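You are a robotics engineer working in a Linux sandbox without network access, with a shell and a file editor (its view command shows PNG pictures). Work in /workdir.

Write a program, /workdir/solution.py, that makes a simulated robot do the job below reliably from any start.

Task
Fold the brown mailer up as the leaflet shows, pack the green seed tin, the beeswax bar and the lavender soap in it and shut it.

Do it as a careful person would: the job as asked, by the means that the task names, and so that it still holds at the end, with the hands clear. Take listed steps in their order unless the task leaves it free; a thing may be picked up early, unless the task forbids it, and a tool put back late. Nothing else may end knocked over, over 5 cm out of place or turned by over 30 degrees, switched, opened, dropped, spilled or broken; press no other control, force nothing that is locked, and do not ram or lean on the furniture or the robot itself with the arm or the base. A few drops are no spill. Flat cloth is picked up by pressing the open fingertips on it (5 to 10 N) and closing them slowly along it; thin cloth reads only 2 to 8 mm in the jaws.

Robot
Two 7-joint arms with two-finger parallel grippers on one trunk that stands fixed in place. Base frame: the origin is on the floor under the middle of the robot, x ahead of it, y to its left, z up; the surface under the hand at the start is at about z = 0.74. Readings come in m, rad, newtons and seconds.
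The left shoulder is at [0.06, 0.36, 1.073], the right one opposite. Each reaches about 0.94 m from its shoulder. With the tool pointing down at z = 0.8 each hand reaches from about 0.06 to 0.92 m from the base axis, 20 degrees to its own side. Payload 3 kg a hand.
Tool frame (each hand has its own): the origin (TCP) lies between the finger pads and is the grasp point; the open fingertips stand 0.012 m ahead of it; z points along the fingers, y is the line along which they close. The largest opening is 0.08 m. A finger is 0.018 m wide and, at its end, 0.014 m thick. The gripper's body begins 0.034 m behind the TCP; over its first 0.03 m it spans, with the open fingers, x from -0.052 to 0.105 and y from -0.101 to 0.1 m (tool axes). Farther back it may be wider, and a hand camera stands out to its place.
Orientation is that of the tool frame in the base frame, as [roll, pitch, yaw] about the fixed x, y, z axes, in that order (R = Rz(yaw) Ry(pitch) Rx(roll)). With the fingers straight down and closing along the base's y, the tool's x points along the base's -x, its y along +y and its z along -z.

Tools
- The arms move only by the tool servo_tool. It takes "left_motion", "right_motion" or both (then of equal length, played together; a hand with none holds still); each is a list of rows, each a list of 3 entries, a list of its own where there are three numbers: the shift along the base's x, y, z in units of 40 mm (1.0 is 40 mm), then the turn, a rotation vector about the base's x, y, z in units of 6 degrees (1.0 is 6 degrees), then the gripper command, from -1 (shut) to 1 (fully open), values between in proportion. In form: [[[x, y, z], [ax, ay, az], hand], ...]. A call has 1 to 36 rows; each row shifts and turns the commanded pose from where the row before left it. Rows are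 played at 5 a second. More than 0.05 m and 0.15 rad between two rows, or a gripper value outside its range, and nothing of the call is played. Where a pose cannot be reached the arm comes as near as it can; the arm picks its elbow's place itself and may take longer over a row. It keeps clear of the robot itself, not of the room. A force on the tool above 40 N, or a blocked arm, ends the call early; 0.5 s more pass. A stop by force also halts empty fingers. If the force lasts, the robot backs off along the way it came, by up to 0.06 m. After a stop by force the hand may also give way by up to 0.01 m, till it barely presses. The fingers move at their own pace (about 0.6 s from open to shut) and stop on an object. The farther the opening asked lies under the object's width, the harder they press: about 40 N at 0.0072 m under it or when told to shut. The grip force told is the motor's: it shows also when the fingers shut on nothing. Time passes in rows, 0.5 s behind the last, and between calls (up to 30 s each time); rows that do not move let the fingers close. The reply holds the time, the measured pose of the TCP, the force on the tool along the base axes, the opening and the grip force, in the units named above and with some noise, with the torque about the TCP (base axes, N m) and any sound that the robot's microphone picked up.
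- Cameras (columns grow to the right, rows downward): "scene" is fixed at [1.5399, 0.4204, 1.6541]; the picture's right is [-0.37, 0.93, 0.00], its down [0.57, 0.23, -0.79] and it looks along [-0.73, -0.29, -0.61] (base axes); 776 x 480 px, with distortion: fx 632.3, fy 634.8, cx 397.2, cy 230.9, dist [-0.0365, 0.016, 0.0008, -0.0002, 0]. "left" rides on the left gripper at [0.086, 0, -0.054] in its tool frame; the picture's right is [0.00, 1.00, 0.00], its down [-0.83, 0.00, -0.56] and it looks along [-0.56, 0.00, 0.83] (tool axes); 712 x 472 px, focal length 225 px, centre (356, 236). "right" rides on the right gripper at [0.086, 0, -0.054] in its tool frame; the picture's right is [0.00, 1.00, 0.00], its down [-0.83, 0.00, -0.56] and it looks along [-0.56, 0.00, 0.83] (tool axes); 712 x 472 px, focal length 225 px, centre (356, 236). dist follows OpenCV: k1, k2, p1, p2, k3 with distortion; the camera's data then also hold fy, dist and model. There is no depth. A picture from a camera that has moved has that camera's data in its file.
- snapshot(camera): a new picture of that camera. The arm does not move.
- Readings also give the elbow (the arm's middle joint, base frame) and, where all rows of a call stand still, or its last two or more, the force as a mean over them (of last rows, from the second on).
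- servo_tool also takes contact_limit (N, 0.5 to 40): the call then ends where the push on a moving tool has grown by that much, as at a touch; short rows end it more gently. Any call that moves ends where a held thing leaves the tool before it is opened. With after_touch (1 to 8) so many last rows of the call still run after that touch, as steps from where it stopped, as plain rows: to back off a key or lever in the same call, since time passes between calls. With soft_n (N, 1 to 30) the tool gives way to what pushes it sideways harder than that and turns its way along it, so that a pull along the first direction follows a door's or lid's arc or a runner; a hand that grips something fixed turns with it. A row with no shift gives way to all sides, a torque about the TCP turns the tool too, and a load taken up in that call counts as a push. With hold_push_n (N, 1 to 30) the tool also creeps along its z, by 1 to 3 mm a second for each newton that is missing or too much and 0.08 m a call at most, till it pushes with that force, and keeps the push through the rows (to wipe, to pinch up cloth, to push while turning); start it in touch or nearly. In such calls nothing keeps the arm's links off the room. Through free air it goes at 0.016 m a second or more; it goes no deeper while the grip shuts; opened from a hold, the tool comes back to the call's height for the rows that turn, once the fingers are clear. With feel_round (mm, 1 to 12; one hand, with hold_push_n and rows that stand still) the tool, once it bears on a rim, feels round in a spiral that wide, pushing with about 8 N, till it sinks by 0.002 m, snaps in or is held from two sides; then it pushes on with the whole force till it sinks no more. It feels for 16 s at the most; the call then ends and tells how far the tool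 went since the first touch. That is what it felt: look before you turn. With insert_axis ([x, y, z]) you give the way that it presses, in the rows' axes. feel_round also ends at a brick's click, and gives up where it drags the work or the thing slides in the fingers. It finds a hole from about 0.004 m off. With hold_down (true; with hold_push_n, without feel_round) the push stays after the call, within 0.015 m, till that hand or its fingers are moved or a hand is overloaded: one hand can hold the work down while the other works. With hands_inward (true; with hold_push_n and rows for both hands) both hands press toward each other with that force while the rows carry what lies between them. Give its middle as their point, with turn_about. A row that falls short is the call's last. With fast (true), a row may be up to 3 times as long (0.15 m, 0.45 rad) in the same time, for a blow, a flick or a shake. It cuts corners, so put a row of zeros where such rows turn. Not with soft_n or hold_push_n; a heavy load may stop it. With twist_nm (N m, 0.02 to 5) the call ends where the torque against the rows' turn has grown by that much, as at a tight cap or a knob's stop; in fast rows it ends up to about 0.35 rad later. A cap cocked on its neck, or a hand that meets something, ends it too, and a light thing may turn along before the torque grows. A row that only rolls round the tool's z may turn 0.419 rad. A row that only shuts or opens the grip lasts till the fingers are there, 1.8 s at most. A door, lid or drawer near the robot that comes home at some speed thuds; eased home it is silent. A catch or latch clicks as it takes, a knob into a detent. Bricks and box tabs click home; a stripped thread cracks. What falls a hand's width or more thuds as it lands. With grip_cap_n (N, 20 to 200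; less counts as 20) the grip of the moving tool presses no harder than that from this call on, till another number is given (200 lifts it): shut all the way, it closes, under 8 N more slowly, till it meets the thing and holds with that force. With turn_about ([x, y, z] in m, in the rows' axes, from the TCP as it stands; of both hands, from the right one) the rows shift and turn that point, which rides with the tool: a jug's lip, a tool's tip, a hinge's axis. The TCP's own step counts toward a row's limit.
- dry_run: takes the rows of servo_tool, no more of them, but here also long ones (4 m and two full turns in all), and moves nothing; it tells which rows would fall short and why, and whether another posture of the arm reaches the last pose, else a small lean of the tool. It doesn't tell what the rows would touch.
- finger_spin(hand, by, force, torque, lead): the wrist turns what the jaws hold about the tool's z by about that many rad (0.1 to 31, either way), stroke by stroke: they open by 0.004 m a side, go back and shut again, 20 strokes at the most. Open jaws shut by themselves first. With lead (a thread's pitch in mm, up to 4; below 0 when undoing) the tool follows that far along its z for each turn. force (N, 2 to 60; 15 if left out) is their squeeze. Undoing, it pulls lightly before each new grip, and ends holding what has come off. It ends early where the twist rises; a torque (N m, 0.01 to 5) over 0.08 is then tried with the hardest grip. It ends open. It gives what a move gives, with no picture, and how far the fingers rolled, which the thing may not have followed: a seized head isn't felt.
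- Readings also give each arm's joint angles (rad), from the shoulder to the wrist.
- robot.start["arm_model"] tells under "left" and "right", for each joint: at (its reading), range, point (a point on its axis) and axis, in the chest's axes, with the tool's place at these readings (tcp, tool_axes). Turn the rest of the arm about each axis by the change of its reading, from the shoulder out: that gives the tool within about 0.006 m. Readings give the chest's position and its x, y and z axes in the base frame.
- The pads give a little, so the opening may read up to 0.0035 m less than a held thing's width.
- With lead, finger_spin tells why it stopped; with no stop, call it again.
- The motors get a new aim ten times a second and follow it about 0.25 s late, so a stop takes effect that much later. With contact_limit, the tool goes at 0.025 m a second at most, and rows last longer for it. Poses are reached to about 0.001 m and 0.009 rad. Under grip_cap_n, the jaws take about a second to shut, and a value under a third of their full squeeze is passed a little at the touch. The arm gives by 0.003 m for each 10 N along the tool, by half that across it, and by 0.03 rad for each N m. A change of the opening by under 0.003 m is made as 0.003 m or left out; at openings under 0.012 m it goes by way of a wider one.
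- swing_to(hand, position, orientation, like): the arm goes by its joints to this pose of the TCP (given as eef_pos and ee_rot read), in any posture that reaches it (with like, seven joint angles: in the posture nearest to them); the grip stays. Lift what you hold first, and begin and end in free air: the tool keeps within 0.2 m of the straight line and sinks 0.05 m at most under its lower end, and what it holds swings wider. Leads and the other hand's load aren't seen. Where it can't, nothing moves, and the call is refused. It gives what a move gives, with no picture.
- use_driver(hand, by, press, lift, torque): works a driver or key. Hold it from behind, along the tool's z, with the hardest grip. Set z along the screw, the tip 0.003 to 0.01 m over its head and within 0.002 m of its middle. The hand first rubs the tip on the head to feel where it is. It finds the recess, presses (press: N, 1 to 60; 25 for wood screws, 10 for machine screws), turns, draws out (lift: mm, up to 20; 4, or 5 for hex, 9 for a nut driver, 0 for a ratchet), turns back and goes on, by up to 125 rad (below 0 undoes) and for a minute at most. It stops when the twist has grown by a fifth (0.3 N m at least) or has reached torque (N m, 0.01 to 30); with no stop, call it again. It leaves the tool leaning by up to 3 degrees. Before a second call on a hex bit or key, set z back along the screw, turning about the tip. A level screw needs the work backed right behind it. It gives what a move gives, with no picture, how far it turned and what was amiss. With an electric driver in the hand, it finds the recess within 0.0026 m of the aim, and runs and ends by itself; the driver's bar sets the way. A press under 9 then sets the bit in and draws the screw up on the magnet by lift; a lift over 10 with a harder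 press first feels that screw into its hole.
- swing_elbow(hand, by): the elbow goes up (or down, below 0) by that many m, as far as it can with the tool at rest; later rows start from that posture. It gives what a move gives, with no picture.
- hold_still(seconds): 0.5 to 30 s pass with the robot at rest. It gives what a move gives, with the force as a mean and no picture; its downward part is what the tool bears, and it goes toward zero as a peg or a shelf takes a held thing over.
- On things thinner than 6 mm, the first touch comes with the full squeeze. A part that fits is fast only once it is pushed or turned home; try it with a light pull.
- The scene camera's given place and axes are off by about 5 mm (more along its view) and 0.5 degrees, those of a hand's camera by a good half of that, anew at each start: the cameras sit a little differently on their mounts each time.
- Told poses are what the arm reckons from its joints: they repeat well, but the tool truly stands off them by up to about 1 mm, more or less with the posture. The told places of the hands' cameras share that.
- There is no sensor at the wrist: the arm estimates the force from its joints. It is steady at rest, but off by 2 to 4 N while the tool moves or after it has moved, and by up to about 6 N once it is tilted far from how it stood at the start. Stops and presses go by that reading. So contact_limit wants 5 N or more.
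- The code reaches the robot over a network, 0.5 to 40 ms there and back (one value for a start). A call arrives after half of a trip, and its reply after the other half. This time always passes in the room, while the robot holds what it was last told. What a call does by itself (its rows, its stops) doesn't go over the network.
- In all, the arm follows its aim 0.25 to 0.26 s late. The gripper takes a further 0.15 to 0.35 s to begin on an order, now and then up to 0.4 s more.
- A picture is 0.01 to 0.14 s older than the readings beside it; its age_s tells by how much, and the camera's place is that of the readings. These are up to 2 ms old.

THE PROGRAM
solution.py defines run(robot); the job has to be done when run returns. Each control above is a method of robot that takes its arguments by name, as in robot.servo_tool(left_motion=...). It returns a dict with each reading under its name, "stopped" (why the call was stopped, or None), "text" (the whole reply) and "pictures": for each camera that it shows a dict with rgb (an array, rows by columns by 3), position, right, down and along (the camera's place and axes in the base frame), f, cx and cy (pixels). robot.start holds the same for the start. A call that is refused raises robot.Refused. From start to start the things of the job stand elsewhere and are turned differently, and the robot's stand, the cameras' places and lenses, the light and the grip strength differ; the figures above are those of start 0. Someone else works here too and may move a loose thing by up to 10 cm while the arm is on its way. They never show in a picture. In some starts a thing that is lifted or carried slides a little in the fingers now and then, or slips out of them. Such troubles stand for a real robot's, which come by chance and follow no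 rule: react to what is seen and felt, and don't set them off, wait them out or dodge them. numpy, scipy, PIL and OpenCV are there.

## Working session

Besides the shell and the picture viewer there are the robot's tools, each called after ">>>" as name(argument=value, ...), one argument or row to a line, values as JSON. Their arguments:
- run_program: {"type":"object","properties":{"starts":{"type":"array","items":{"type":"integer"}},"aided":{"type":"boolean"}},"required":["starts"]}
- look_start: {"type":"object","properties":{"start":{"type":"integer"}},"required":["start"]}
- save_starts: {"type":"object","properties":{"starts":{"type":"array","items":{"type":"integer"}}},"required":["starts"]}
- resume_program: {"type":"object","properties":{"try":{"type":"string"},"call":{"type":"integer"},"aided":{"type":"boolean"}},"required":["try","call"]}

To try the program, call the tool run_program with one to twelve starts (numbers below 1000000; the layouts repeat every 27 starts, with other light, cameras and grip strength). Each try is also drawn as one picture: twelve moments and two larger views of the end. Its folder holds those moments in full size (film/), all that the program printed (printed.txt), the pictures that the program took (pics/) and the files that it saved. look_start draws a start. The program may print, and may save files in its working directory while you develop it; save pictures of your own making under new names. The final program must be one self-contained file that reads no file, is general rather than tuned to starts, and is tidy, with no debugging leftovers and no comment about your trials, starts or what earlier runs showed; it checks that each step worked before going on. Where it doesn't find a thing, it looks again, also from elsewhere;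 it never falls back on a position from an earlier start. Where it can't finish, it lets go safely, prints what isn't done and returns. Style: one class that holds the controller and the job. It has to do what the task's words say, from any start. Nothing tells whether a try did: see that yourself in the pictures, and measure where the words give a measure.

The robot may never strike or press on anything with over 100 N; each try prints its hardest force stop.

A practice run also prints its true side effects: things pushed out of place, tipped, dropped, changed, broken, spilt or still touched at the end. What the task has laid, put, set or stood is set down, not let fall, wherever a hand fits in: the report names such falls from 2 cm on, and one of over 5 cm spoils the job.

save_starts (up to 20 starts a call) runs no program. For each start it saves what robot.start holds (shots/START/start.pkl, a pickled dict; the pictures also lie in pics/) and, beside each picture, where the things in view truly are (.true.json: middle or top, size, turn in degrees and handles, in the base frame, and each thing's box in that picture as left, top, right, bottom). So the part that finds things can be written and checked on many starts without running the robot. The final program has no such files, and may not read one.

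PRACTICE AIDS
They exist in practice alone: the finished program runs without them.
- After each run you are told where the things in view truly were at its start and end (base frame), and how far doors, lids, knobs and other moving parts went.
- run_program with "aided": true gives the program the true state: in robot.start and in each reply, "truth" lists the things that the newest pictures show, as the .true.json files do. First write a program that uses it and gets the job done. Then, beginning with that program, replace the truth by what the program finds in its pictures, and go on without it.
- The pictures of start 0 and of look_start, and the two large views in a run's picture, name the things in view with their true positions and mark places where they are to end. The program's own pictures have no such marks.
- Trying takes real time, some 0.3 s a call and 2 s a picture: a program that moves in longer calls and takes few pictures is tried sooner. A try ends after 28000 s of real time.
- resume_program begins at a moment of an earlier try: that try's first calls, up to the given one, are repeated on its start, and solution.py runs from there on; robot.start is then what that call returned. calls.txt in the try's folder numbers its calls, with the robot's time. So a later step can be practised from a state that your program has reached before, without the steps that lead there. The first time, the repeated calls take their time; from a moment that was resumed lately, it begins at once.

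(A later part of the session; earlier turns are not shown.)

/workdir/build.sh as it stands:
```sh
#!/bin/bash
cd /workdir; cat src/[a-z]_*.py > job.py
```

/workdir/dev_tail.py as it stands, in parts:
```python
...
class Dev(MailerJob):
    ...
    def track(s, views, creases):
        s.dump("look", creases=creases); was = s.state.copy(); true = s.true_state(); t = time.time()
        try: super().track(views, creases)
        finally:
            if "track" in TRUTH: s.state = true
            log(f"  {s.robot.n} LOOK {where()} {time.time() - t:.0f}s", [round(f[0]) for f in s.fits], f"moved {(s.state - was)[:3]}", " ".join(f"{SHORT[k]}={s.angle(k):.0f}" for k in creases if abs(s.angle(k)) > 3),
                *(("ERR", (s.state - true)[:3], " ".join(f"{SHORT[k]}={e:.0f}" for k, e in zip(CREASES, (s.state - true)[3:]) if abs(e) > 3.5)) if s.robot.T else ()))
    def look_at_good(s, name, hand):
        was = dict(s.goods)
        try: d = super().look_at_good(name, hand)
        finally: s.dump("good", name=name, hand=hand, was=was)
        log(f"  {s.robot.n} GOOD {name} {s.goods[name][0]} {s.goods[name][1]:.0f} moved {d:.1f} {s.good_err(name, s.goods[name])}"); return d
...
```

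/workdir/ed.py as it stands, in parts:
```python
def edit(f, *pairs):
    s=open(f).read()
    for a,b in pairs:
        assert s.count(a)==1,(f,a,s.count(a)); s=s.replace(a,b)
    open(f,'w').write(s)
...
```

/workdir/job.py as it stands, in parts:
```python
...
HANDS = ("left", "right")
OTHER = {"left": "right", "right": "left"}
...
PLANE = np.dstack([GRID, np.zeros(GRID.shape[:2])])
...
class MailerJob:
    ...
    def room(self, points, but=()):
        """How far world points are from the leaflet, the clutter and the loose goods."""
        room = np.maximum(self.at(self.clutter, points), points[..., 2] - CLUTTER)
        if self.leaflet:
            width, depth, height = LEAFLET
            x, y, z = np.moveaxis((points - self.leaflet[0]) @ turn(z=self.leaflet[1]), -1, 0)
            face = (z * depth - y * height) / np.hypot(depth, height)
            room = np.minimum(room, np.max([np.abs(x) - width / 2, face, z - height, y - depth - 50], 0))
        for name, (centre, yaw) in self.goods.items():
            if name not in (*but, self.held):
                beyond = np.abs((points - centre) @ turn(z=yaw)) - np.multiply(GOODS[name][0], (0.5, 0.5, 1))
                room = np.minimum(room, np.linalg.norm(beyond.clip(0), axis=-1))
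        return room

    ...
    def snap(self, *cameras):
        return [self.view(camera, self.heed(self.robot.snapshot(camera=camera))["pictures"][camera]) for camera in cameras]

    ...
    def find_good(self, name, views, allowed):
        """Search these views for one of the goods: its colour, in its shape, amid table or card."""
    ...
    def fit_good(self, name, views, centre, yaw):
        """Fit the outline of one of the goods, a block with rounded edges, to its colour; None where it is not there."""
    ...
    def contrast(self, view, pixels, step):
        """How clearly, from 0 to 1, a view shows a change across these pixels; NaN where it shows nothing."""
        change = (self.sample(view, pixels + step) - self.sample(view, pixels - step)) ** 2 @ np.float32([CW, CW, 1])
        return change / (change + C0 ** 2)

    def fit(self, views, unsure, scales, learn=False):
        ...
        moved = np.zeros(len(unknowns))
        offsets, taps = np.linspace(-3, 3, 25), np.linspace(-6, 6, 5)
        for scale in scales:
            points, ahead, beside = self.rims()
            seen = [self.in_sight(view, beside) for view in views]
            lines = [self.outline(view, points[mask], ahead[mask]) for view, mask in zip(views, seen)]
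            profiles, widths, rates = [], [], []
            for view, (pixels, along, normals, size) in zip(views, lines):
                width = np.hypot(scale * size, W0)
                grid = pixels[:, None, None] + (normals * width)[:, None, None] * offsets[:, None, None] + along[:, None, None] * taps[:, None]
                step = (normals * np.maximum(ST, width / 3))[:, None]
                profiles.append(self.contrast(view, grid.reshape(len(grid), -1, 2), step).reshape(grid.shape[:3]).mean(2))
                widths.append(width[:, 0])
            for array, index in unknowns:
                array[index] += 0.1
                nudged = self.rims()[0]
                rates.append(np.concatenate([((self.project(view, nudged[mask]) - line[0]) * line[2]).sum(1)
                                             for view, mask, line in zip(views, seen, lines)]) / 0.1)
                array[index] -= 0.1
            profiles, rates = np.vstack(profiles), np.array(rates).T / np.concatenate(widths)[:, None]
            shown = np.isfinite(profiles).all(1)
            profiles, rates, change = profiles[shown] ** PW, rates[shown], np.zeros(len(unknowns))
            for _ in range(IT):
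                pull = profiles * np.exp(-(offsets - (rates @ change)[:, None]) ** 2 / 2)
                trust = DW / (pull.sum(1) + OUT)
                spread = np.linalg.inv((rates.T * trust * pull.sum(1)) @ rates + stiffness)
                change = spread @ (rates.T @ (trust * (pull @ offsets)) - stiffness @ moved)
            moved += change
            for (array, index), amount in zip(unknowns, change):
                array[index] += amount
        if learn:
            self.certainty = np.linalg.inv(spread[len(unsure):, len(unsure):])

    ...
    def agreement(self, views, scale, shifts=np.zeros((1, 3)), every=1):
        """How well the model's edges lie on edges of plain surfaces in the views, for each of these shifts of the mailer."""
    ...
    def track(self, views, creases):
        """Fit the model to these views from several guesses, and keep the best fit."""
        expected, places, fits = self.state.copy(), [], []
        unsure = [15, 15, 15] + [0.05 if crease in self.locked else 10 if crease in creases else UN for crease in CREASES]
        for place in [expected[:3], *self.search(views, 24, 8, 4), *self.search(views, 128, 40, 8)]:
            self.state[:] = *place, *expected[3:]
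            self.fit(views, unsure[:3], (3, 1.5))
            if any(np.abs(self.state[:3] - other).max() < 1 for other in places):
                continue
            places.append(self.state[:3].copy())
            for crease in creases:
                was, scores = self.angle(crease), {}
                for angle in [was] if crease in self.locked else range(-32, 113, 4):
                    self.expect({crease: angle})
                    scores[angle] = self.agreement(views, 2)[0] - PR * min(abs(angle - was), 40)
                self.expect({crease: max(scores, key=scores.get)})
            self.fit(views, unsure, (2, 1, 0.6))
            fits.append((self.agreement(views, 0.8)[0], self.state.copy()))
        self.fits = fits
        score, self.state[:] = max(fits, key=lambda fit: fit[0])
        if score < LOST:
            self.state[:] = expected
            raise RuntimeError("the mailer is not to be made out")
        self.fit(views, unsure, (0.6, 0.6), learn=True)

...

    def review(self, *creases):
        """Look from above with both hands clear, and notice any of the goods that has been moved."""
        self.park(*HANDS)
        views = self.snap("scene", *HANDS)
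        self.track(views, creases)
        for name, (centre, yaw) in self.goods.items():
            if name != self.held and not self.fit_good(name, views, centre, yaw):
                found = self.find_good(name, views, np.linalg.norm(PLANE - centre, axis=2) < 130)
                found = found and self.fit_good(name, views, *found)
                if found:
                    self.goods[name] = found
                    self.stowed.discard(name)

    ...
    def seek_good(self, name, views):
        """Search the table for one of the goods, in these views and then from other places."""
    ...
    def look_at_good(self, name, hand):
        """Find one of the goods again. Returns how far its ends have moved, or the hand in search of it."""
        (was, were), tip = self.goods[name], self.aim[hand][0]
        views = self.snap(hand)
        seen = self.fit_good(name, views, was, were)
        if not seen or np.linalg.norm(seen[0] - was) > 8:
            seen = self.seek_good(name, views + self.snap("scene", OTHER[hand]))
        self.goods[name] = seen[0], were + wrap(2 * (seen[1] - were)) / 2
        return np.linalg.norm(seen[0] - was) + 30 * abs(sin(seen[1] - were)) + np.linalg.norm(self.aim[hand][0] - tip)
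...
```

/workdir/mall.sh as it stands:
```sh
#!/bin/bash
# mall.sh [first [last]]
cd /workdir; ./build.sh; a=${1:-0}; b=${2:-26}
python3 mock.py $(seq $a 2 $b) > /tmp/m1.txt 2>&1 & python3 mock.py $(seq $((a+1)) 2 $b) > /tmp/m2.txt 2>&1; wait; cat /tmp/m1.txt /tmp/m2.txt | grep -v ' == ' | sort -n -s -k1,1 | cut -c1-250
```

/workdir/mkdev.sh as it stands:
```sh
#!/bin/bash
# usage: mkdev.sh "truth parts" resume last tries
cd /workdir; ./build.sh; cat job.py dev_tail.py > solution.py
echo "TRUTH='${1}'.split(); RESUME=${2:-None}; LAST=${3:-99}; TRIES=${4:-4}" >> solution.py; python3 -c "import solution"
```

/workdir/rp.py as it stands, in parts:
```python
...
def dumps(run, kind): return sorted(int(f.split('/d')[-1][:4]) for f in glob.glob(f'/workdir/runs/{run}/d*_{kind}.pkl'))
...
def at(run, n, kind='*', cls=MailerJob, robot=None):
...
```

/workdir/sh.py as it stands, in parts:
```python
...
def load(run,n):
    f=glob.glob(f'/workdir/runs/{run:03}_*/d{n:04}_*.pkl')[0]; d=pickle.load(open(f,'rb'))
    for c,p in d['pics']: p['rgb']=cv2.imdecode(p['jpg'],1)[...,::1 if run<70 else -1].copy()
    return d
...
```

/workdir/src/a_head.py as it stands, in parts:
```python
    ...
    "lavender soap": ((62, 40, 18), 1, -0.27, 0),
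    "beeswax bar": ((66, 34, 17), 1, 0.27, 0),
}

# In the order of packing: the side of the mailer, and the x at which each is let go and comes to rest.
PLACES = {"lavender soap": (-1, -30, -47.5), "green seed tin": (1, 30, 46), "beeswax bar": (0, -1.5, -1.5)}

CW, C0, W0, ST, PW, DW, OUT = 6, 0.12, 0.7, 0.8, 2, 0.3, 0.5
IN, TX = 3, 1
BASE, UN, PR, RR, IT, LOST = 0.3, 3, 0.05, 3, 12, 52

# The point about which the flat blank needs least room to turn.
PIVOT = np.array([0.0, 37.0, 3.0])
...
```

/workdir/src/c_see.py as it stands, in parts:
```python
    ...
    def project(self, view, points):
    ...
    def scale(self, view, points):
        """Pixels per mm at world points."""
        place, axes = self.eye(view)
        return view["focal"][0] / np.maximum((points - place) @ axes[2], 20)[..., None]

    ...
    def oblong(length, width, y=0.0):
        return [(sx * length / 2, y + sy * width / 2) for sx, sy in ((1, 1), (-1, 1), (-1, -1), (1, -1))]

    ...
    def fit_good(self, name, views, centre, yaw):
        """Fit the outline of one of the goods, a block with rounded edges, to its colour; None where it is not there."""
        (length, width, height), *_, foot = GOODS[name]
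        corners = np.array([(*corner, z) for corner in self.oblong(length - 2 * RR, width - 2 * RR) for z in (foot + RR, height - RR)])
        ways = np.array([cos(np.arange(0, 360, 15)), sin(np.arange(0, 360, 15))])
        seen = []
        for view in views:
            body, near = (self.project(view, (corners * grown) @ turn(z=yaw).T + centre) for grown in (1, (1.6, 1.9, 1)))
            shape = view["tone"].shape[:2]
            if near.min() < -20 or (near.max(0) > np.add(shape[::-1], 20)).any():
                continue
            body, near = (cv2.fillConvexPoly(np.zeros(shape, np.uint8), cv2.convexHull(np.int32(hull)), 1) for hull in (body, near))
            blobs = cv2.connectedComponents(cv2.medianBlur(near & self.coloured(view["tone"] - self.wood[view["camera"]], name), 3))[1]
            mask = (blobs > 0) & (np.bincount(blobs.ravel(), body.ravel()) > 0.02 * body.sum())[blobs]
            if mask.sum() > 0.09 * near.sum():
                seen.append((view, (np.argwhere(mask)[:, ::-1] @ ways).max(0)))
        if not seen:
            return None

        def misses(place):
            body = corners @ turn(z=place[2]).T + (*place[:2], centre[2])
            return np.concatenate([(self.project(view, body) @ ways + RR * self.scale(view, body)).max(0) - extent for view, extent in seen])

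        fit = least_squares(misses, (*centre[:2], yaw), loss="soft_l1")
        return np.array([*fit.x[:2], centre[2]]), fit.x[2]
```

```bash
cd /workdir && sed -n 330,605p src/f_fold.py
```

```text
        holder = np.array([-10.0, -22, 14]), leaning
        outside = front(32, 70, 22)
        self.settle({"right": [(np.array([-10, -22, 3]), down(-90)), outside, front(90), front(150, 47, 35)],
                     "left": [back(8, 215), back(160, 47, 26)]}, BLANK, 0)
        under = [back(8, 215), back(10, 150), back(15, 110), back(25, 75)]
        self.pin("right", -10, -22, down(-90), 12, holder, outside, front(90), front(150), partner=[under[0], back(90), back(150)])
        self.press("right", 19, self.world(holder)[1])
        self.come("left", raised(under[0], 160), *under, back(90))
        self.work("left", *under)
        self.work("left", back(40, 55), *map(back, (55, 70, 85, 100, 115, 130, 138, 144, 150)), step=6)
        self.wait(2)
        self.lift_off(14)
        self.work("right", (np.array([-10, -55, 70]), leaning), (np.array([0, -105, 75]), leaning), outside, step=12)
        self.work("left", back(148, 47, 34), back(152, 47, 30), back(156, 47, 28), back(160, 47, 26), step=3, sweep=2.5)
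        self.wait(8)
        self.work("right", front(42, 55, 26), front(60, 47, 34), *map(front, (75, 90, 105, 120)), step=5, sweep=3)
        self.move([self.world(back(*values)) for values in ((152, 47, 32), (144, 47, 38), (136,))],
                  [self.world(front(*values)) for values in ((128,), (136,), (143, 47, 40))], step=5, sweep=3)
        self.work("right", front(149, 47, 37), front(153, 47, 35), step=5, sweep=3)
        self.wait(12)
        ease = ((130,), (110,), (90,), (70, 50, 34), (45, 65, 25))
        self.move([self.world(back(*values)) for values in ease], [self.world(front(*values)) for values in ease], step=10)
        self.move([self.world(back(30, 110, 35)), self.world(back(40, 200, 25))], [self.world(front(60, 110, 15))])
        self.expect({"front": 86, "back": 85, "lid": -17})
        self.expect({(ear, side): -11 for ear in ("front ear", "back ear") for side in (1, -1)})
        self.review("front", "back", "lid")

    # ------------------------------------------------------------------ ears and side walls

    def fold_ears(self, side):
        """Hold the front wall with one hand and bend both ears of a side in with the other."""
        hand = "right" if side > 0 else "left"

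        def back(angle, radius, height, swivel, lean_y, lean_x, wall):
            return self.on_ear(side, 1, wall, angle, radius, height, down(-90 + side * swivel, lean_y, side * lean_x))

        def front(angle, radius, height, lean_y, lean_x):
            return self.on_ear(side, -1, 87, angle, radius, height, down(-90, lean_y, side * lean_x))

        def beside(x, y, z, axes=down(-90 + side * 20, -2, 25 * side)):
            return np.array([side * x, y, z]), axes, 0

        behind = [beside(175, 30, 100), beside(160, 60, 30), beside(158, 81, 16), beside(135, 81, 15)]
        backs = [back(*values) for values in (
            (15, 43, 14, 20, 0, 25, 85), (30, 41, 14, 15, 2, 25, 88), (45, 40, 14, 5, 0, 25, 88), (60, 39, 14, 0, -8, 25, 88),
            (75, 38, 15, 0, -13, 23, 88), (90, 36, 16, 0, -14, 20, 88), (120, 33, 18, 0, -14, 10, 83),
            (140, 31, 21, 0, -14, 5, 76), (155, 31, 23, 0, -12, 2, 70), (165, 31, 25, 0, -10, 0, 66))]
        fronts = [front(*values) for values in (
            (-28, 38, 24, -3, 18), (0, 36, 24, -3, 18), (30, 35, 24, -3, 20), (60, 34, 24, -3, 22), (90, 34, 24, -3, 22),
            (120, 33, 24, 0, 16), (140, 33, 26, 0, 12), (155, 33, 28, 2, 10), (165, 33, 29, 3, 8))]
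        poses = self.roll_poses(side)
        poses[hand] += [behind[2], backs[-1], fronts[0]]
        self.settle(poses, FLAPS, -90)
        way = behind + backs[::3] + fronts[::4]
        self.take_hold(OTHER[hand], partial(self.front_hold, OTHER[hand]), partner=way)
        self.come(hand, *way)
        self.look()
        if self.angle(("back ear", side)) < 80:
            self.work(hand, *behind[1:], step=12)
            self.work(hand, *backs, step=7)
            self.wait(10)
            self.work(hand, *backs[7:4:-1], beside(120, 8, 25, down(-90, -14, 20 * side)), beside(135, -20, 75, fronts[0][1]), step=9)
            self.expect({("back ear", side): 97, "back": 69})
        if self.angle(("front ear", side)) < 80:
            self.work(hand, raised(fronts[0], 50), fronts[0], step=15)
            self.work(hand, *fronts[1:], step=7)
            self.wait(10)
            self.work(hand, *fronts[6:3:-1], beside(120, -22, 30, fronts[4][1]), beside(135, -30, 100, fronts[4][1]), step=9)
            self.expect({("front ear", side): 98})
        self.let_go(OTHER[hand])
        self.review(("back ear", side), ("front ear", side), "back")

    def right_back_wall(self, hand):
        """Bending the ears has pushed the back wall out: pull it upright again by one of them."""
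        side = -SIDE[hand]
        crease = np.array([0, 51.5, 1.5])

        def on_ear(wall):
            spin = turn(x=wall - 69)
            return crease + spin @ (side * 86, -9.5, 40.5), spin @ down(-90, 8)

        wall = self.angle("back")
        self.come(hand, (*raised(on_ear(wall), 55), 28), on_ear(wall), on_ear(97))
        self.work(hand, on_ear(wall), step=10)
        self.grip(hand, 0, 20)
        self.work(hand, *map(on_ear, np.linspace(wall, 97, 4)), step=4, sweep=4)
        self.wait(8)
        self.grip(hand, 24)
        self.shift(hand, back=45, step=12)
        self.expect({"back": 85, ("back ear", side): 91})

    def roll_poses(self, side):
        hand = "right" if side > 0 else "left"
        return {hand: [self.on_flap(side, 0, 0, 56.4, 25, 10, 10, -22, out=15), self.astride(side, 96, 10, 20)],
                OTHER[hand]: [self.front_hold(OTHER[hand])]}

    def roll_side(self, side):
        """Stand a side flap up, roll it over the ears and press its tab into the slot in the floor."""
        hand = "right" if side > 0 else "left"
        holder, clicks = OTHER[hand], self.clicks
        self.settle(self.roll_poses(side), FLAPS, -90)
        self.take_hold(holder, partial(self.front_hold, holder), partner=self.roll_poses(side)[hand])
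        if self.angle("back") < 82:
            self.right_back_wall(hand)

        def flap(*values, **named):
            return self.on_flap(side, *values, **named)

        under = flap(0, 0, 56.4, 25, 10, 10, -22, out=15)
        if self.angle(("outer", side)) < 25:
            self.come(hand, raised(under, 70), under, flap(60, 40, 44, 18), self.astride(side, 96, 10, 20))
            self.look()
            hold = self.local(self.aim[holder][0]), turn(z=-self.yaw) @ self.aim[holder][1]
            self.move(**{hand: [self.world(under)], holder: [self.world(self.tilted(side, 10, hold))]}, step=12, sweep=2)
            lift = ((0, 0, 10, 10), (10, 2, 11, 7), (20, 8, 11, 3), (30, 15, 11, 0), (42, 24, 11, 0))
            self.move(**{hand: [self.world(flap(outer, bend, 56.4, 25, deeper, tilt, -22)) for outer, bend, deeper, tilt in lift],
                         holder: [self.world(self.tilted(side, values[3], hold)) for values in lift]}, step=6, sweep=1.2)
            over = ((52, 33, 22, -18), (62, 42, 18, -12), (75, 52, 12, -6), (88, 65, 6, 0), (92, 80, 3, 0))
            self.work(hand, *[flap(outer, bend, 44, lean, y=y) for outer, bend, lean, y in over], step=8)
            self.wait(5)
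            self.work(hand, flap(75, 62, 44, 10), flap(60, 52, 44, 12), flap(45, 45, 44, 12), flap(45, 45, 44, 12, out=25), step=12)
        else:
            self.come(hand, raised(flap(35, 45, 44, 12, out=35), 80), self.astride(side, 96, 10, 20))
            self.work(hand, flap(35, 45, 44, 12, out=35), step=12)
        self.work(hand, flap(45, 45, 44, 12, out=25, gap=54), step=12)
        self.grip(hand, 54)
        self.work(hand, *[flap(outer, bend, 46, 12, gap=54) for outer, bend in ((50, 50), (62, 55), (78, 65), (88, 78))], step=8)
        self.work(hand, self.astride(side, 103, 50, 54, 12), self.astride(side, 96.5, 48, 54, 12), step=4)
        for x, z, gap, lean in ((96.5, 38, 52, 6), (96.5, 30, 42, 0), (96.5, 24, 32, 0), (96, 21, 22, 0), (96, 21, 15, 0)):
            self.insist(hand, self.astride(side, x, z, gap, lean), step=4)
            self.grip(hand, gap)
        self.insist(hand, self.astride(side, 95.5, 21, 10), step=4)
        self.grip(hand, 0, 20)
        self.insist(hand, self.astride(side, 95.5, 9, 10), step=1.5)
        self.grip(hand, 24)
        upright = down(-90)
        self.work(hand, (np.array([side * 90, 0, 30]), upright), (np.array([side * 88, 0, 85]), upright), step=10)
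        self.grip(hand, 0)
        square = {(part, side): 90 for part in ("outer", "top", "inner", "front ear", "back ear")}
        self.expect({**square, "front": 89, "back": 89})
        self.let_go(holder)
        self.work(hand, (np.array([side * 88, 0, 68]), upright), step=10)
        for z in (53, 49.5, 46.5):
            self.work(hand, (np.array([side * 88, 0, z]), upright), step=1.5)
            if self.clicks > clicks:
                self.locked.update(square)
                break
        self.work(hand, (np.array([side * 88, 0, 62]), upright), (np.array([side * 88, 0, 100]), upright), step=12)
        self.review(("outer", side))

    def insist(self, hand, pose, **options):
        """Go to a pose about the mailer, also where the card slides in the jaws on the way."""
        for _ in range(4):
            if not self.work(hand, pose, **options):
                return

    # ------------------------------------------------------------------ the lid

    def fold_wing(self, side):
        """Hold the far side wall and bend a wing round until it springs back to just inside square."""
        hand = "right" if side > 0 else "left"
        lid = self.angle("lid")

        def wing(*values, **named):
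            return self.on_wing(side, *values, **named)

        start = min(-25, self.angle(("wing", side)) - 25)
        behind = [wing(start, 48, 38, lid, 0, out=45), wing(start, 48, 38, lid, 0)]
        # A flat wing draws the lid forward at first; one that has been bent before only pushes it back.
        drawn = (4, 10, 12, 12, 2, -5, -9, -11) if self.angle(("wing", side)) < 45 else (0, 0, 0, 0, -6, -12, -17, -20)
        way = [wing(angle, height, radius, lid + by, swivel) for by, (angle, height, radius, swivel) in zip(drawn, (
            (10, 48, 38, 0), (30, 45, 37, -5), (55, 40, 35, -20), (90, 34, 33, -45),
            (120, 30, 32, -62), (140, 30, 32, -72), (150, 30, 32, -78), (155, 30, 32, -79)))]
        self.settle({hand: [behind[0], way[3], way[-1]], OTHER[hand]: [self.side_hold(OTHER[hand])]}, BOX, -90)
        self.take_hold(OTHER[hand], partial(self.side_hold, OTHER[hand]), partner=behind + way[1::2])
        self.come(hand, (np.array([side * 200, -20, 140]), behind[0][1], 0), *behind, *way[1::2])
        self.look()
        self.work(hand, behind[0])
        self.work(hand, behind[1], *way, step=8)
        self.wait(10)
        clear = wing(75, 34, 38, lid + 2, -45)
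        self.work(hand, way[5], way[4], wing(90, 34, 33, lid + 2, -45), clear, step=10)
        self.work(hand, (clear[0] + (side * 60, -60, 30), clear[1]))
        self.expect({("wing", side): 96})
        self.let_go(OTHER[hand], 32)
        self.review(("wing", side), "lid")

    def fold_tuck(self):
        """Take the tuck flap by its faces and turn it forward."""
        way = [self.round_tuck(*values) for values in ((-28, 25), (-30, 50), (-30, 75), (-30, 90), (-30, 100))]
        poses = [self.round_tuck(-17, 0), *way[::2]]
        self.settle({"left": poses, "right": [self.side_hold("right")]}, BOX, -90)
        self.take_hold("right", partial(self.side_hold, "right"), partner=poses)
        self.take_hold("left", lambda: self.round_tuck(self.angle("lid"), self.angle("tuck")), *way[::2])
        self.work("left", *way, step=8, sweep=4.5)
        self.wait(8)
        self.work("left", self.round_tuck(-28, 80), self.round_tuck(-26, 60), step=8, sweep=4.5)
        self.let_go("left")
        self.expect({"tuck": 53})
        self.let_go("right", 32)
        self.review("tuck", "lid")

    def shut(self):
        """Bring the lid down with one hand, steady it with the other while the flap is tucked in, and press it home."""
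        def stop(z, y=64.5):
            return np.array([0, y, z]), down(90, 2), 0

        def on_top(z):
            return np.array([0, -37, z]), down(-90, -25), 0

        self.settle({"right": [self.on_tuck(-17, 53, 30, 0, 50), self.on_tuck(69, 111, 24, 30, deeper=-22), on_top(60)],
                     "left": [stop(11), stop(130, 100)]}, BOX, 0)
        lid, tuck = self.angle("lid"), self.angle("tuck")
        farther = [values for values in ((4, 70, 34, 0), (20, 76, 34, 0), (35, 78, 34, 0), (45, 78, 34, 10)) if values[0] > lid + 12]
        sweep = [self.on_tuck(*values) for values in ((lid, tuck, 34, 0), (lid + 8, tuck + 9, 34, 0), *farther, (50, 78, 32, 15))]
        self.come("right", raised(self.on_tuck(lid, tuck, 30, 0, 15), 40), *sweep[::2], self.on_tuck(52, 118, 30, 30), on_top(60),
                  partner=[stop(130, 120), stop(11)])
        self.work("right", self.on_tuck(lid, tuck, 30, 0, 15))
        self.work("right", *sweep, step=8)
        self.expect({"lid": 52, "tuck": 62})
        self.come("left", stop(130, 120), stop(11))
        self.look("lid", "tuck")
        self.work("left", stop(90, 78), step=20)
        self.work("left", stop(44, 78), stop(44), stop(34), step=5)
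        afresh = ((48, 50, 26, 10, 6), (48, 50, 34, 5, 6), (50, 62, 34, 5), (50, 78, 32, 15))
        self.work("right", *[self.on_tuck(*values) for values in afresh], step=5)
        lag = 0.0
        for values, z in (((52, 95, 30, 25), 34), ((52, 110, 30, 30), 34), ((52, 118, 30, 30), 34), ((52, 118, 30, 30), 34),
                          ((57, 117, 28, 30), 29.5), ((62, 115, 26, 30), 25), ((66, 113, 25, 30), 21.5), ((69, 111, 24, 30), 19)):
            self.move([self.world(stop(z))], [self.world(self.on_tuck(*values, deeper=lag))], step=4)
            give = {hand: self.local(self.pose(hand)[0]) - self.local(self.aim[hand][0]) for hand in HANDS}
            lag = give["left"][1] - give["right"][1]
            if lag > 14:
                raise RuntimeError("the tuck flap does not give")
        toward = turn(z=self.yaw)[:, 1]
        self.shift("right", -18 * toward, step=4)
        self.shift("right", -22 * toward + 40 * UP, step=10)
        self.work("left", stop(11), step=3)
        self.work("right", on_top(110))
        self.work("right", on_top(85), step=8)
        self.work("right", on_top(60), step=2.5)
        self.work("left", stop(11, 72), stop(100, 85), step=20)
        self.wait(5)
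        self.work("right", on_top(75), step=3)
        self.work("right", on_top(120))
        self.expect({"lid": 91, "tuck": 92})
        self.review("lid", "tuck")

    # ------------------------------------------------------------------ the job

    def steps(self):
        """The job in the leaflet's order: what each step is, how it is done, how to tell that it is, and the creases it works."""
        def laid_out():
            return abs(wrap(self.yaw - self.work_place[1])) < 9 and np.linalg.norm(self.centre - self.work_place[0]) < 25

        def within(low, high, *creases):
            return lambda: all(low < self.angle(crease) < high for crease in creases)

        yield "finding the things", self.survey, lambda: self.siding is not None, ()
        yield "making room", self.clear_table, lambda: not self.in_the_way(), ()
        yield "laying the blank out", self.lay_out, laid_out, ()
        yield "raising the front wall", self.fold_front, within(68, 100, "front"), ("front",)
        yield "creasing the back wall", self.crease_back, within(28, 100, "back"), ("front", "back")
        yield "standing both walls up", self.fold_walls, within(79, 100, "front", "back"), ("front", "back", "lid")
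        for side in (1, -1):
            ears = ("back ear", side), ("front ear", side)
            yield "folding the ears in", partial(self.fold_ears, side), within(84, 125, *ears), ("back", *ears)
        for side in (-1, 1):
            flap = ("outer", side), ("top", side), ("inner", side)
            yield "locking a side wall", partial(self.roll_side, side), partial(self.locked.issuperset, flap), ("back", *flap)
        for side in (1, -1):
            yield "folding a wing", partial(self.fold_wing, side), within(86, 115, ("wing", side)), ("lid", ("wing", side))
        yield "folding the tuck flap", self.fold_tuck, within(35, 90, "tuck"), ("lid", "tuck")
        for name in PLACES:
            yield "packing the " + name, partial(self.pack, name), lambda name=name: name not in self.goods, ()
        yield "shutting the lid", self.shut, lambda: self.angle("lid") > 86 and self.angle("tuck") > 72, ("lid", "tuck")
```

```bash
cd /workdir && time ./mall.sh 0 53
```

```text
12 folding the ears in    [632.  99. -90.] c31 2s shove=6[settle:1263<fold_ears:1538]
19 packing the beeswax ba [613. 110. -90.] c15 0s room=-1[pick:1038<put_in:1140<pack:1127]
41 packing the lavender s [613.  37. -90.] c18 1s miss=-18[rise:446<put_in:1141<pack:1127]
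42 packing the green seed [ 601.  205. -100.] c17 0s room=2[pick:1038<put_in:1140<pack:1127]
46 packing the beeswax ba [613. 113. -90.] c15 0s room=-1[pick:1038<put_in:1140<pack:1127]
real	6m59.415s
user	13m45.782s
sys	0m1.264s
```

```bash
cd /workdir && cat rp.py && ls runs | tail -20 && ls runs/074_start10 | head -30 && grep -c . runs/074_start10/log.txt && grep -n "fits" t*.py mock.py rp.py | head
```

```text
"""replay helpers: at('071_start4', n) -> job with the state of dump n, views"""
import pickle, glob, sys, types, time, os
os.environ.setdefault('OMP_NUM_THREADS','1'); os.environ.setdefault('OPENBLAS_NUM_THREADS','1')
from job import *
import job
np.set_printoptions(precision=1, suppress=True, linewidth=200)
SH = dict(zip(CREASES, "fw bw lid tk rfe rbe ro rt ri rw lfe lbe lo lt li lw".split()))
def fmt(e, lim=3.5): return f"{e[0]:5.1f} {e[1]:5.1f} {e[2]:5.1f} " + " ".join(f"{SH[k]}={v:.0f}" for k, v in zip(CREASES, e[3:]) if abs(v) > lim)
def dumps(run, kind): return sorted(int(f.split('/d')[-1][:4]) for f in glob.glob(f'/workdir/runs/{run}/d*_{kind}.pkl'))
_steps = {}
def at(run, n, kind='*', cls=MailerJob, robot=None):
    d = f'/workdir/runs/{run}'
    if run not in _steps: _steps[run] = ([pickle.load(open(f, 'rb')) for f in sorted(glob.glob(d + '/step*.pkl'))], pickle.load(open(f'/workdir/shots/{int(run.split("start")[1]) % 27}/start.pkl', 'rb')))
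    steps, st = _steps[run]
    j = cls(robot(st) if robot else types.SimpleNamespace(start=st, Refused=KeyError))
    import copy
    vars(j).update(copy.deepcopy(([s for s in steps if s[2] <= n] or steps)[-1][0]))
    u = j.dump = pickle.load(open(sorted(glob.glob(f'{d}/d{n:04}_{kind}.pkl'))[0], 'rb')); j.reply = u['reply']
    for k in ('state', 'goods', 'locked', 'certainty', 'held', 'mounts', 'wood'): setattr(j, k, u[k])
    j.aim = {h: j.pose(h) for h in HANDS}; j.gap = {h: j.opening(h) for h in HANDS}
    for c, p in u['pics']: p['rgb'] = cv2.imdecode(p['jpg'], 1)[..., ::-1]
    j.pics = u['pics'][-3:]; j.views = [j.view(c, p) for c, p in j.pics]
    return j
def crop(j, v, rgb, states, size=400, pts=None):
    keep = j.state.copy(); P = []
    for st, col in states:
        j.state = st.copy(); p, _, b = j.rims(); P.append((j.project(v, p[j.in_sight(v, b)]), col))
    j.state = keep
    al = np.vstack([p for p, _ in P] + ([pts] if pts is not None else [])).clip(0, np.array(rgb.shape[1::-1]) - 1); lo, hi = al.min(0) - 20, al.max(0) + 20; c, h = (lo + hi) / 2, (hi - lo).max() / 2; k = size / 2 / h
    im = cv2.warpAffine(np.ascontiguousarray(rgb[..., ::-1]), np.array([[k, 0, size / 2 - k * c[0]], [0, k, size / 2 - k * c[1]]]), (size, size), flags=cv2.INTER_CUBIC)
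    for p, col in P:
        for q in (p - c) * k + size / 2: cv2.circle(im, tuple(np.int32(q.clip(-999, 999))), 1, col, -1)
    return im
071_start25
071_start4
071_start6
072_start6
073_start11
073_start12
073_start14
073_start15
073_start25
073_start4
073_start6
073_start7
074_start0
074_start10
074_start12
074_start15
074_start25
074_start3
074_start4
074_start7
calls.txt
d0016_good.pkl
d0018_good.pkl
d0020_good.pkl
d0027_good.pkl
d0031_good.pkl
d0033_good.pkl
d0035_good.pkl
d0042_good.pkl
d0045_good.pkl
d0047_good.pkl
d0049_good.pkl
d0056_good.pkl
d0059_good.pkl
d0061_good.pkl
d0063_good.pkl
d0070_good.pkl
d0076_look.pkl
d0082_look.pkl
d0086_look.pkl
d0092_look.pkl
d0098_look.pkl
d0103_look.pkl
d0110_look.pkl
d0116_look.pkl
d0122_look.pkl
d0126_look.pkl
d0133_look.pkl
d0152_look.pkl
d0156_look.pkl
524
t2.py:27:            print(f"{n} {d['where'][5:40]:22.22} {t:.1f}s t{d['T']['brown mailer']['tilt']:.0f} ERR {fmt(err):48} |was {fmt(start - d['true'], 6):30} | {ts:.0f}", [round(f[0]) for f in j.fits], *([m for m in j.mounts.values()] if os.getenv('M') else []))
t6.py:20:        false=max([f[0] for f in j.fits if np.abs(f[1]-true)[:3].max()>10],default=-99); good=max([f[0] for f in j.fits if np.abs(f[1]-true)[:3].max()<=10],default=-99); S.append((good,false))
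t6.py:23:        if w or ns or good-false<40: print(run[4:],n,f"{d['where'][9:40]:24.24} t{d['T']['brown mailer']['tilt']:.0f} {lost} ERR {fmt(e):40} |was {fmt(start-true,8):25} | {ts:.0f}",[round(f[0]) for f in j.fits],flush=True)
```

```bash
cd /workdir && cat > t8.py <<'EOF'
"""bench for review()'s goods check on look dumps with both hands high"""
from rp import *
for run in sys.argv[1].split(','):
    for n in dumps(run, 'look'):
        u = pickle.load(open(f'/workdir/runs/{run}/d{n:04}_look.pkl', 'rb'))
        if min(u['reply'][h + '_eef_pos'][2] for h in HANDS) < 1.03 or not u['goods']: continue
        j = at(run, n, 'look'); out = []
        for name, (centre, yaw) in j.goods.items():
            if name == j.held: continue
            true = np.array([*np.array(u['T'][name]['centre'][:2]) * 1000, 0]) if name in u['T'] else centre * np.nan
            was = np.linalg.norm((centre - true)[:2])
            seen = j.fit_good(name, j.views, centre, yaw)
            d = np.linalg.norm((seen[0] - centre)[:2]) if seen else -1
            found = None
            if not seen or d > 10:
                found = j.find_good(name, j.views, np.linalg.norm(PLANE - centre, axis=2) < 130)
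                found = found and j.fit_good(name, j.views, *found)
            if was > 6 or not seen or d > 6:
                out.append(f"{name.split()[-1]} off{was:.0f} fit{d:.0f}" + (f" FOUND err{np.linalg.norm((found[0] - true)[:2]):.0f}" if found else ""))
        print(run[4:], n, u['where'][:30], ' | '.join(out), flush=True)
EOF
(python3 t8.py 074_start10,074_start25,074_start7,074_start0 > /tmp/a.txt & python3 t8.py 074_start12,074_start15,074_start3,074_start4 > /tmp/b.txt; wait); cat /tmp/a.txt /tmp/b.txt | wc -l;  cat /tmp/a.txt /tmp/b.txt | grep off
```

```text
124
start10 122 look:909<lay_out:1328<tried:17 soap off58 fit-1 FOUND err1
start10 152 look:909<fold_front:1414<tried soap off58 fit-1 FOUND err0
start10 170 look:909<fold_front:1414<tried soap off58 fit-1 FOUND err0
start10 188 look:909<settle:1240<crease_ba soap off89 fit-1 FOUND err2
start10 221 look:909<crease_back:1438<trie soap off89 fit-1 FOUND err2
start10 251 look:909<fold_walls:1475<tried soap off89 fit-1 FOUND err1
start10 269 look:909<settle:1240<fold_ears soap off89 fit-1 FOUND err1
start10 297 look:909<fold_ears:1521<tried: soap off89 fit-1 FOUND err1
start10 325 look:909<fold_ears:1521<tried: soap off89 fit-1 FOUND err2
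start10 383 look:909<roll_side:1600<tried: soap off89 fit-1 FOUND err1
start10 431 look:909<roll_side:1600<tried: soap off89 fit-1 FOUND err2
start10 459 look:909<fold_wing:1638<tried: soap off89 fit-1 FOUND err1
start10 484 look:909<fold_wing:1638<tried: soap off89 fit-1 FOUND err1
start10 514 look:909<fold_tuck:1654<tried: soap off89 fit-1 FOUND err1
start25 175 look:909<settle:1240<crease_ba tin off97 fit-1 FOUND err1 | soap off35 fit23 FOUND err1
start25 208 look:909<crease_back:1438<trie tin off97 fit-1 FOUND err5 | soap off35 fit21 FOUND err3
start25 222 look:909<settle:1240<fold_wall tin off97 fit-1 FOUND err1 | soap off37 fit30 FOUND err2
start25 252 look:909<fold_walls:1475<tried tin off97 fit-1 FOUND err1 | soap off37 fit21 FOUND err1
start25 270 look:909<settle:1240<fold_ears tin off97 fit-1 FOUND err1 | soap off37 fit29 FOUND err2
start25 298 look:909<fold_ears:1521<tried: tin off97 fit-1 FOUND err1 | soap off37 fit30 FOUND err2
start25 326 look:909<fold_ears:1521<tried: tin off97 fit-1 FOUND err1 | soap off37 fit30 FOUND err2
start25 383 look:909<roll_side:1600<tried: tin off97 fit-1 FOUND err1 | soap off37 fit29 FOUND err2
start25 401 look:909<settle:1240<roll_side tin off97 fit-1 FOUND err1 | soap off37 fit29 FOUND err2
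start25 449 look:909<roll_side:1600<tried: tin off97 fit-1 FOUND err1 | soap off37 fit30 FOUND err2
start25 474 look:909<fold_wing:1638<tried: tin off97 fit-1 FOUND err1 | soap off37 fit29 FOUND err2
start25 499 look:909<fold_wing:1638<tried: tin off97 fit-1 FOUND err1 | soap off37 fit30 FOUND err2
start25 529 look:909<fold_tuck:1654<tried: tin off97 fit-1 FOUND err1 | soap off37 fit29 FOUND err2
start25 565 look:909<recover:1770<recover: tin off100 fit-1 FOUND err1
start7 220 look:909<settle:1240<crease_ba soap off12 fit11 FOUND err1
start7 249 look:909<crease_back:1438<trie soap off12 fit11 FOUND err1
start7 263 look:909<settle:1240<fold_wall soap off12 fit10 FOUND err1
start7 293 look:909<fold_walls:1475<tried soap off12 fit11 FOUND err1
start7 311 look:909<settle:1240<fold_ears soap off12 fit11 FOUND err1
start7 339 look:909<fold_ears:1521<tried: soap off12 fit11 FOUND err0
start7 367 look:909<fold_ears:1521<tried: soap off12 fit11 FOUND err1
start7 425 look:909<roll_side:1600<tried: soap off12 fit11 FOUND err1
start7 473 look:909<roll_side:1600<tried: soap off12 fit11 FOUND err0
start7 501 look:909<fold_wing:1638<tried: soap off12 fit10 FOUND err0
start7 526 look:909<fold_wing:1638<tried: soap off12 fit11 FOUND err0
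start7 556 look:909<fold_tuck:1654<tried: soap off12 fit11 FOUND err1
```

```bash
cd /workdir && cp -r src bak/src_075pre && cat > /tmp/e11.py <<'EOF'
from ed import *
edit('src/a_head.py',
 ('''CW, C0, W0, ST, PW, DW, OUT = 6, 0.12, 0.7, 0.8, 2, 0.3, 0.5
IN, TX = 3, 1
BASE, UN, PR, RR, IT, LOST = 0.3, 3, 0.05, 3, 12, 52

''', ''),
 ('''    "beeswax bar": ((66, 34, 17), 1, 0.27, 0),
}
''', '''    "beeswax bar": ((66, 34, 17), 1, 0.27, 0),
}
ROUNDING = 3  # the radius of their edges
'''))
edit('src/c_see.py',
 ('self.oblong(length - 2 * RR, width - 2 * RR) for z in (foot + RR, height - RR)])',
  'self.oblong(length - 2 * ROUNDING, width - 2 * ROUNDING)\n                            for z in (foot + ROUNDING, height - ROUNDING)])'),
 ('''            return np.concatenate([(self.project(view, body) @ ways + RR * self.scale(view, body)).max(0) - extent for view, extent in seen])''',
  '''            return np.concatenate([(self.project(view, body) @ ways + ROUNDING * self.scale(view, body)).max(0) - extent
                                   for view, extent in seen])'''),
 ('np.float32([CW, CW, 1])', 'np.float32([6, 6, 1])'),
 ('C0 ** 2', '0.12 ** 2'),
 ('np.hypot(scale * size, W0)', 'np.hypot(scale * size, 0.7)'),
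 ('np.maximum(ST, width / 3)', 'np.maximum(0.8, width / 3)'),
 ('profiles[shown] ** PW', 'profiles[shown] ** 2'),
 ('range(IT)', 'range(12)'),
 ('DW / (pull.sum(1) + OUT)', '0.3 / (pull.sum(1) + 0.5)')) if 'CW, CW' in open('src/c_see.py').read() else None
EOF
grep -n "CW\|C0\|W0\|ST,\|PW\|DW\|OUT\b\|\bIN\b\|TX\|BASE\|\bUN\b\|\bPR\b\|\bRR\b\|\bIT\b\|LOST" src/*.py | cut -c1-170; cat ed.py
```

```text
src/a_head.py:48:CW, C0, W0, ST, PW, DW, OUT = 6, 0.12, 0.7, 0.8, 2, 0.3, 0.5
src/a_head.py:49:IN, TX = 3, 1
src/a_head.py:50:BASE, UN, PR, RR, IT, LOST = 0.3, 3, 0.05, 3, 12, 52
src/c_see.py:203:        corners = np.array([(*corner, z) for corner in self.oblong(length - 2 * RR, width - 2 * RR) for z in (foot + RR, height - RR)])
src/c_see.py:221:            return np.concatenate([(self.project(view, body) @ ways + RR * self.scale(view, body)).max(0) - extent for view, extent in seen])
src/d_track.py:23:        change = (self.sample(view, pixels + step) - self.sample(view, pixels - step)) ** 2 @ np.float32([CW, CW, 1])
src/d_track.py:24:        return change / (change + C0 ** 2)
src/d_track.py:42:                width = np.hypot(scale * size, W0)
src/d_track.py:44:                step = (normals * np.maximum(ST, width / 3))[:, None]
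src/d_track.py:55:            profiles, rates, change = profiles[shown] ** PW, rates[shown], np.zeros(len(unknowns))
src/d_track.py:56:            for _ in range(IT):
src/d_track.py:58:                trust = DW / (pull.sum(1) + OUT)
src/d_track.py:83:                within = self.contrast(view, pixels + inward * (2 * step + IN * size * normals), step)
src/d_track.py:84:                score += np.nansum(self.contrast(view, pixels, step) - np.fmax(TX * within, BASE), 1)
src/d_track.py:106:        unsure = [15, 15, 15] + [0.05 if crease in self.locked else 10 if crease in creases else UN for crease in CREASES]
src/d_track.py:117:                    scores[angle] = self.agreement(views, 2)[0] - PR * min(abs(angle - was), 40)
src/d_track.py:123:        if score < LOST:
def edit(f, *pairs):
    s=open(f).read()
    for a,b in pairs:
        assert s.count(a)==1,(f,a,s.count(a)); s=s.replace(a,b)
    open(f,'w').write(s)
def between(f, a, b, new):
    s=open(f).read(); i=s.index(a); k=s.index(b,i) if b else len(s); open(f,'w').write(s[:i]+new+s[k:])
```

```bash
cd /workdir && cat > /tmp/e11.py <<'EOF'
from ed import *
edit('src/a_head.py',
 ('''CW, C0, W0, ST, PW, DW, OUT = 6, 0.12, 0.7, 0.8, 2, 0.3, 0.5
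IN, TX = 3, 1
BASE, UN, PR, RR, IT, LOST = 0.3, 3, 0.05, 3, 12, 52

''', ''),
 ('''    "beeswax bar": ((66, 34, 17), 1, 0.27, 0),
}
''', '''    "beeswax bar": ((66, 34, 17), 1, 0.27, 0),
}
ROUNDING = 3  # the radius of their edges
'''))
edit('src/c_see.py',
 ('self.oblong(length - 2 * RR, width - 2 * RR) for z in (foot + RR, height - RR)])',
  'self.oblong(length - 2 * ROUNDING, width - 2 * ROUNDING)\n                            for z in (foot + ROUNDING, height - ROUNDING)])'),
 ('''            return np.concatenate([(self.project(view, body) @ ways + RR * self.scale(view, body)).max(0) - extent for view, extent in seen])''',
  '''            return np.concatenate([(self.project(view, body) @ ways + ROUNDING * self.scale(view, body)).max(0) - extent
                                   for view, extent in seen])'''))
edit('src/d_track.py',
 ('np.float32([CW, CW, 1])', 'np.float32([6, 6, 1])'),
 ('C0 ** 2', '0.12 ** 2'),
 ('np.hypot(scale * size, W0)', 'np.hypot(scale * size, 0.7)'),
 ('np.maximum(ST, width / 3)', 'np.maximum(0.8, width / 3)'),
 ('profiles[shown] ** PW', 'profiles[shown] ** 2'),
 ('range(IT)', 'range(12)'),
 ('DW / (pull.sum(1) + OUT)', '0.3 / (pull.sum(1) + 0.5)'),
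 ('IN * size', '3 * size'),
 ('np.fmax(TX * within, BASE)', 'np.fmax(within, 0.3)'),
 ('else UN for', 'else 3 for'),
 ('PR * min', '0.05 * min'),
 ('score < LOST', 'score < 52'),
 ('        self.fits = fits\n', ''),
 ('''            if name != self.held and not self.fit_good(name, views, centre, yaw):
''', '''            if name != self.held and not self.still_there(name, views, 10):
'''),
 ('''        for name, (centre, yaw) in self.goods.items():
            if name != self.held and not self.still''', '''        for name, (centre, _) in self.goods.items():
            if name != self.held and not self.still'''),
 ('''    def review(self''', '''    def still_there(self, name, views, within):
        """How one of the goods lies in these views, if that is within so many mm of where it lay."""
        seen = self.fit_good(name, views, *self.goods[name])
        return seen if seen and np.linalg.norm(seen[0] - self.goods[name][0]) < within else None

    def review(self'''),
 ('''        seen = self.fit_good(name, views, was, were)
        if not seen or np.linalg.norm(seen[0] - was) > 8:
            seen = self.seek_good(name, views + self.snap("scene", OTHER[hand]))
''', '''        seen = self.still_there(name, views, 8) or self.seek_good(name, views + self.snap("scene", OTHER[hand]))
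'''))
s = open('src/g_main.py').read().lstrip('\n'); open('src/g_main.py', 'w').write(s)
s = open('src/f_fold.py').read().rstrip('\n') + '\n\n'; open('src/f_fold.py', 'w').write(s)
edit('dev_tail.py',
 ('''        try: super().track(views, creases)''', '''        s.fits = []
        try: super().track(views, creases)'''),
 ('''    def look_at_good(s, name, hand):''', '''    def agreement(s, views, scale, *a):
        v = super().agreement(views, scale, *a)
        if scale == 0.8 and hasattr(s, "fits"): s.fits.append((v[0], s.state.copy()))
        return v
    def look_at_good(s, name, hand):'''))
EOF
PYTHONPATH=. python3 /tmp/e11.py && ./build.sh && python3 -m pyflakes job.py; awk 'length > 140' job.py | wc -l; grep -n -B2 -A2 "def survey" job.py; grep -n "^$" job.py | awk -F: 'NR>1 && $1==p+1 {print $1} {p=$1}' | tr '\n' ' '; python3 mock.py 3 | tail -3 | cut -c1-200
```

```text
7
1762-        yield "shutting the lid", self.shut, lambda: self.angle("lid") > 86 and self.angle("tuck") > 72, ("lid", "tuck")
1763-
1764:    def survey(self):
1765-        """Find the blank, the leaflet and the goods, and calibrate the cameras on the blank."""
1766-        self.move(*[[raised(self.aim[hand], max(0, 330 - self.aim[hand][0][2]))] for hand in HANDS], step=40)
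62 66 70 74 78 83 88 94 98 107 117 147 153 1831  3 == calls 408 looks 54 robot 942s cpu 14s
python3.13: No module named pyflakes
```

```bash
cd /workdir && cp -r src bak/src_075 && ./mkdev.sh "" None 99 6
```

```text
(no output)
```

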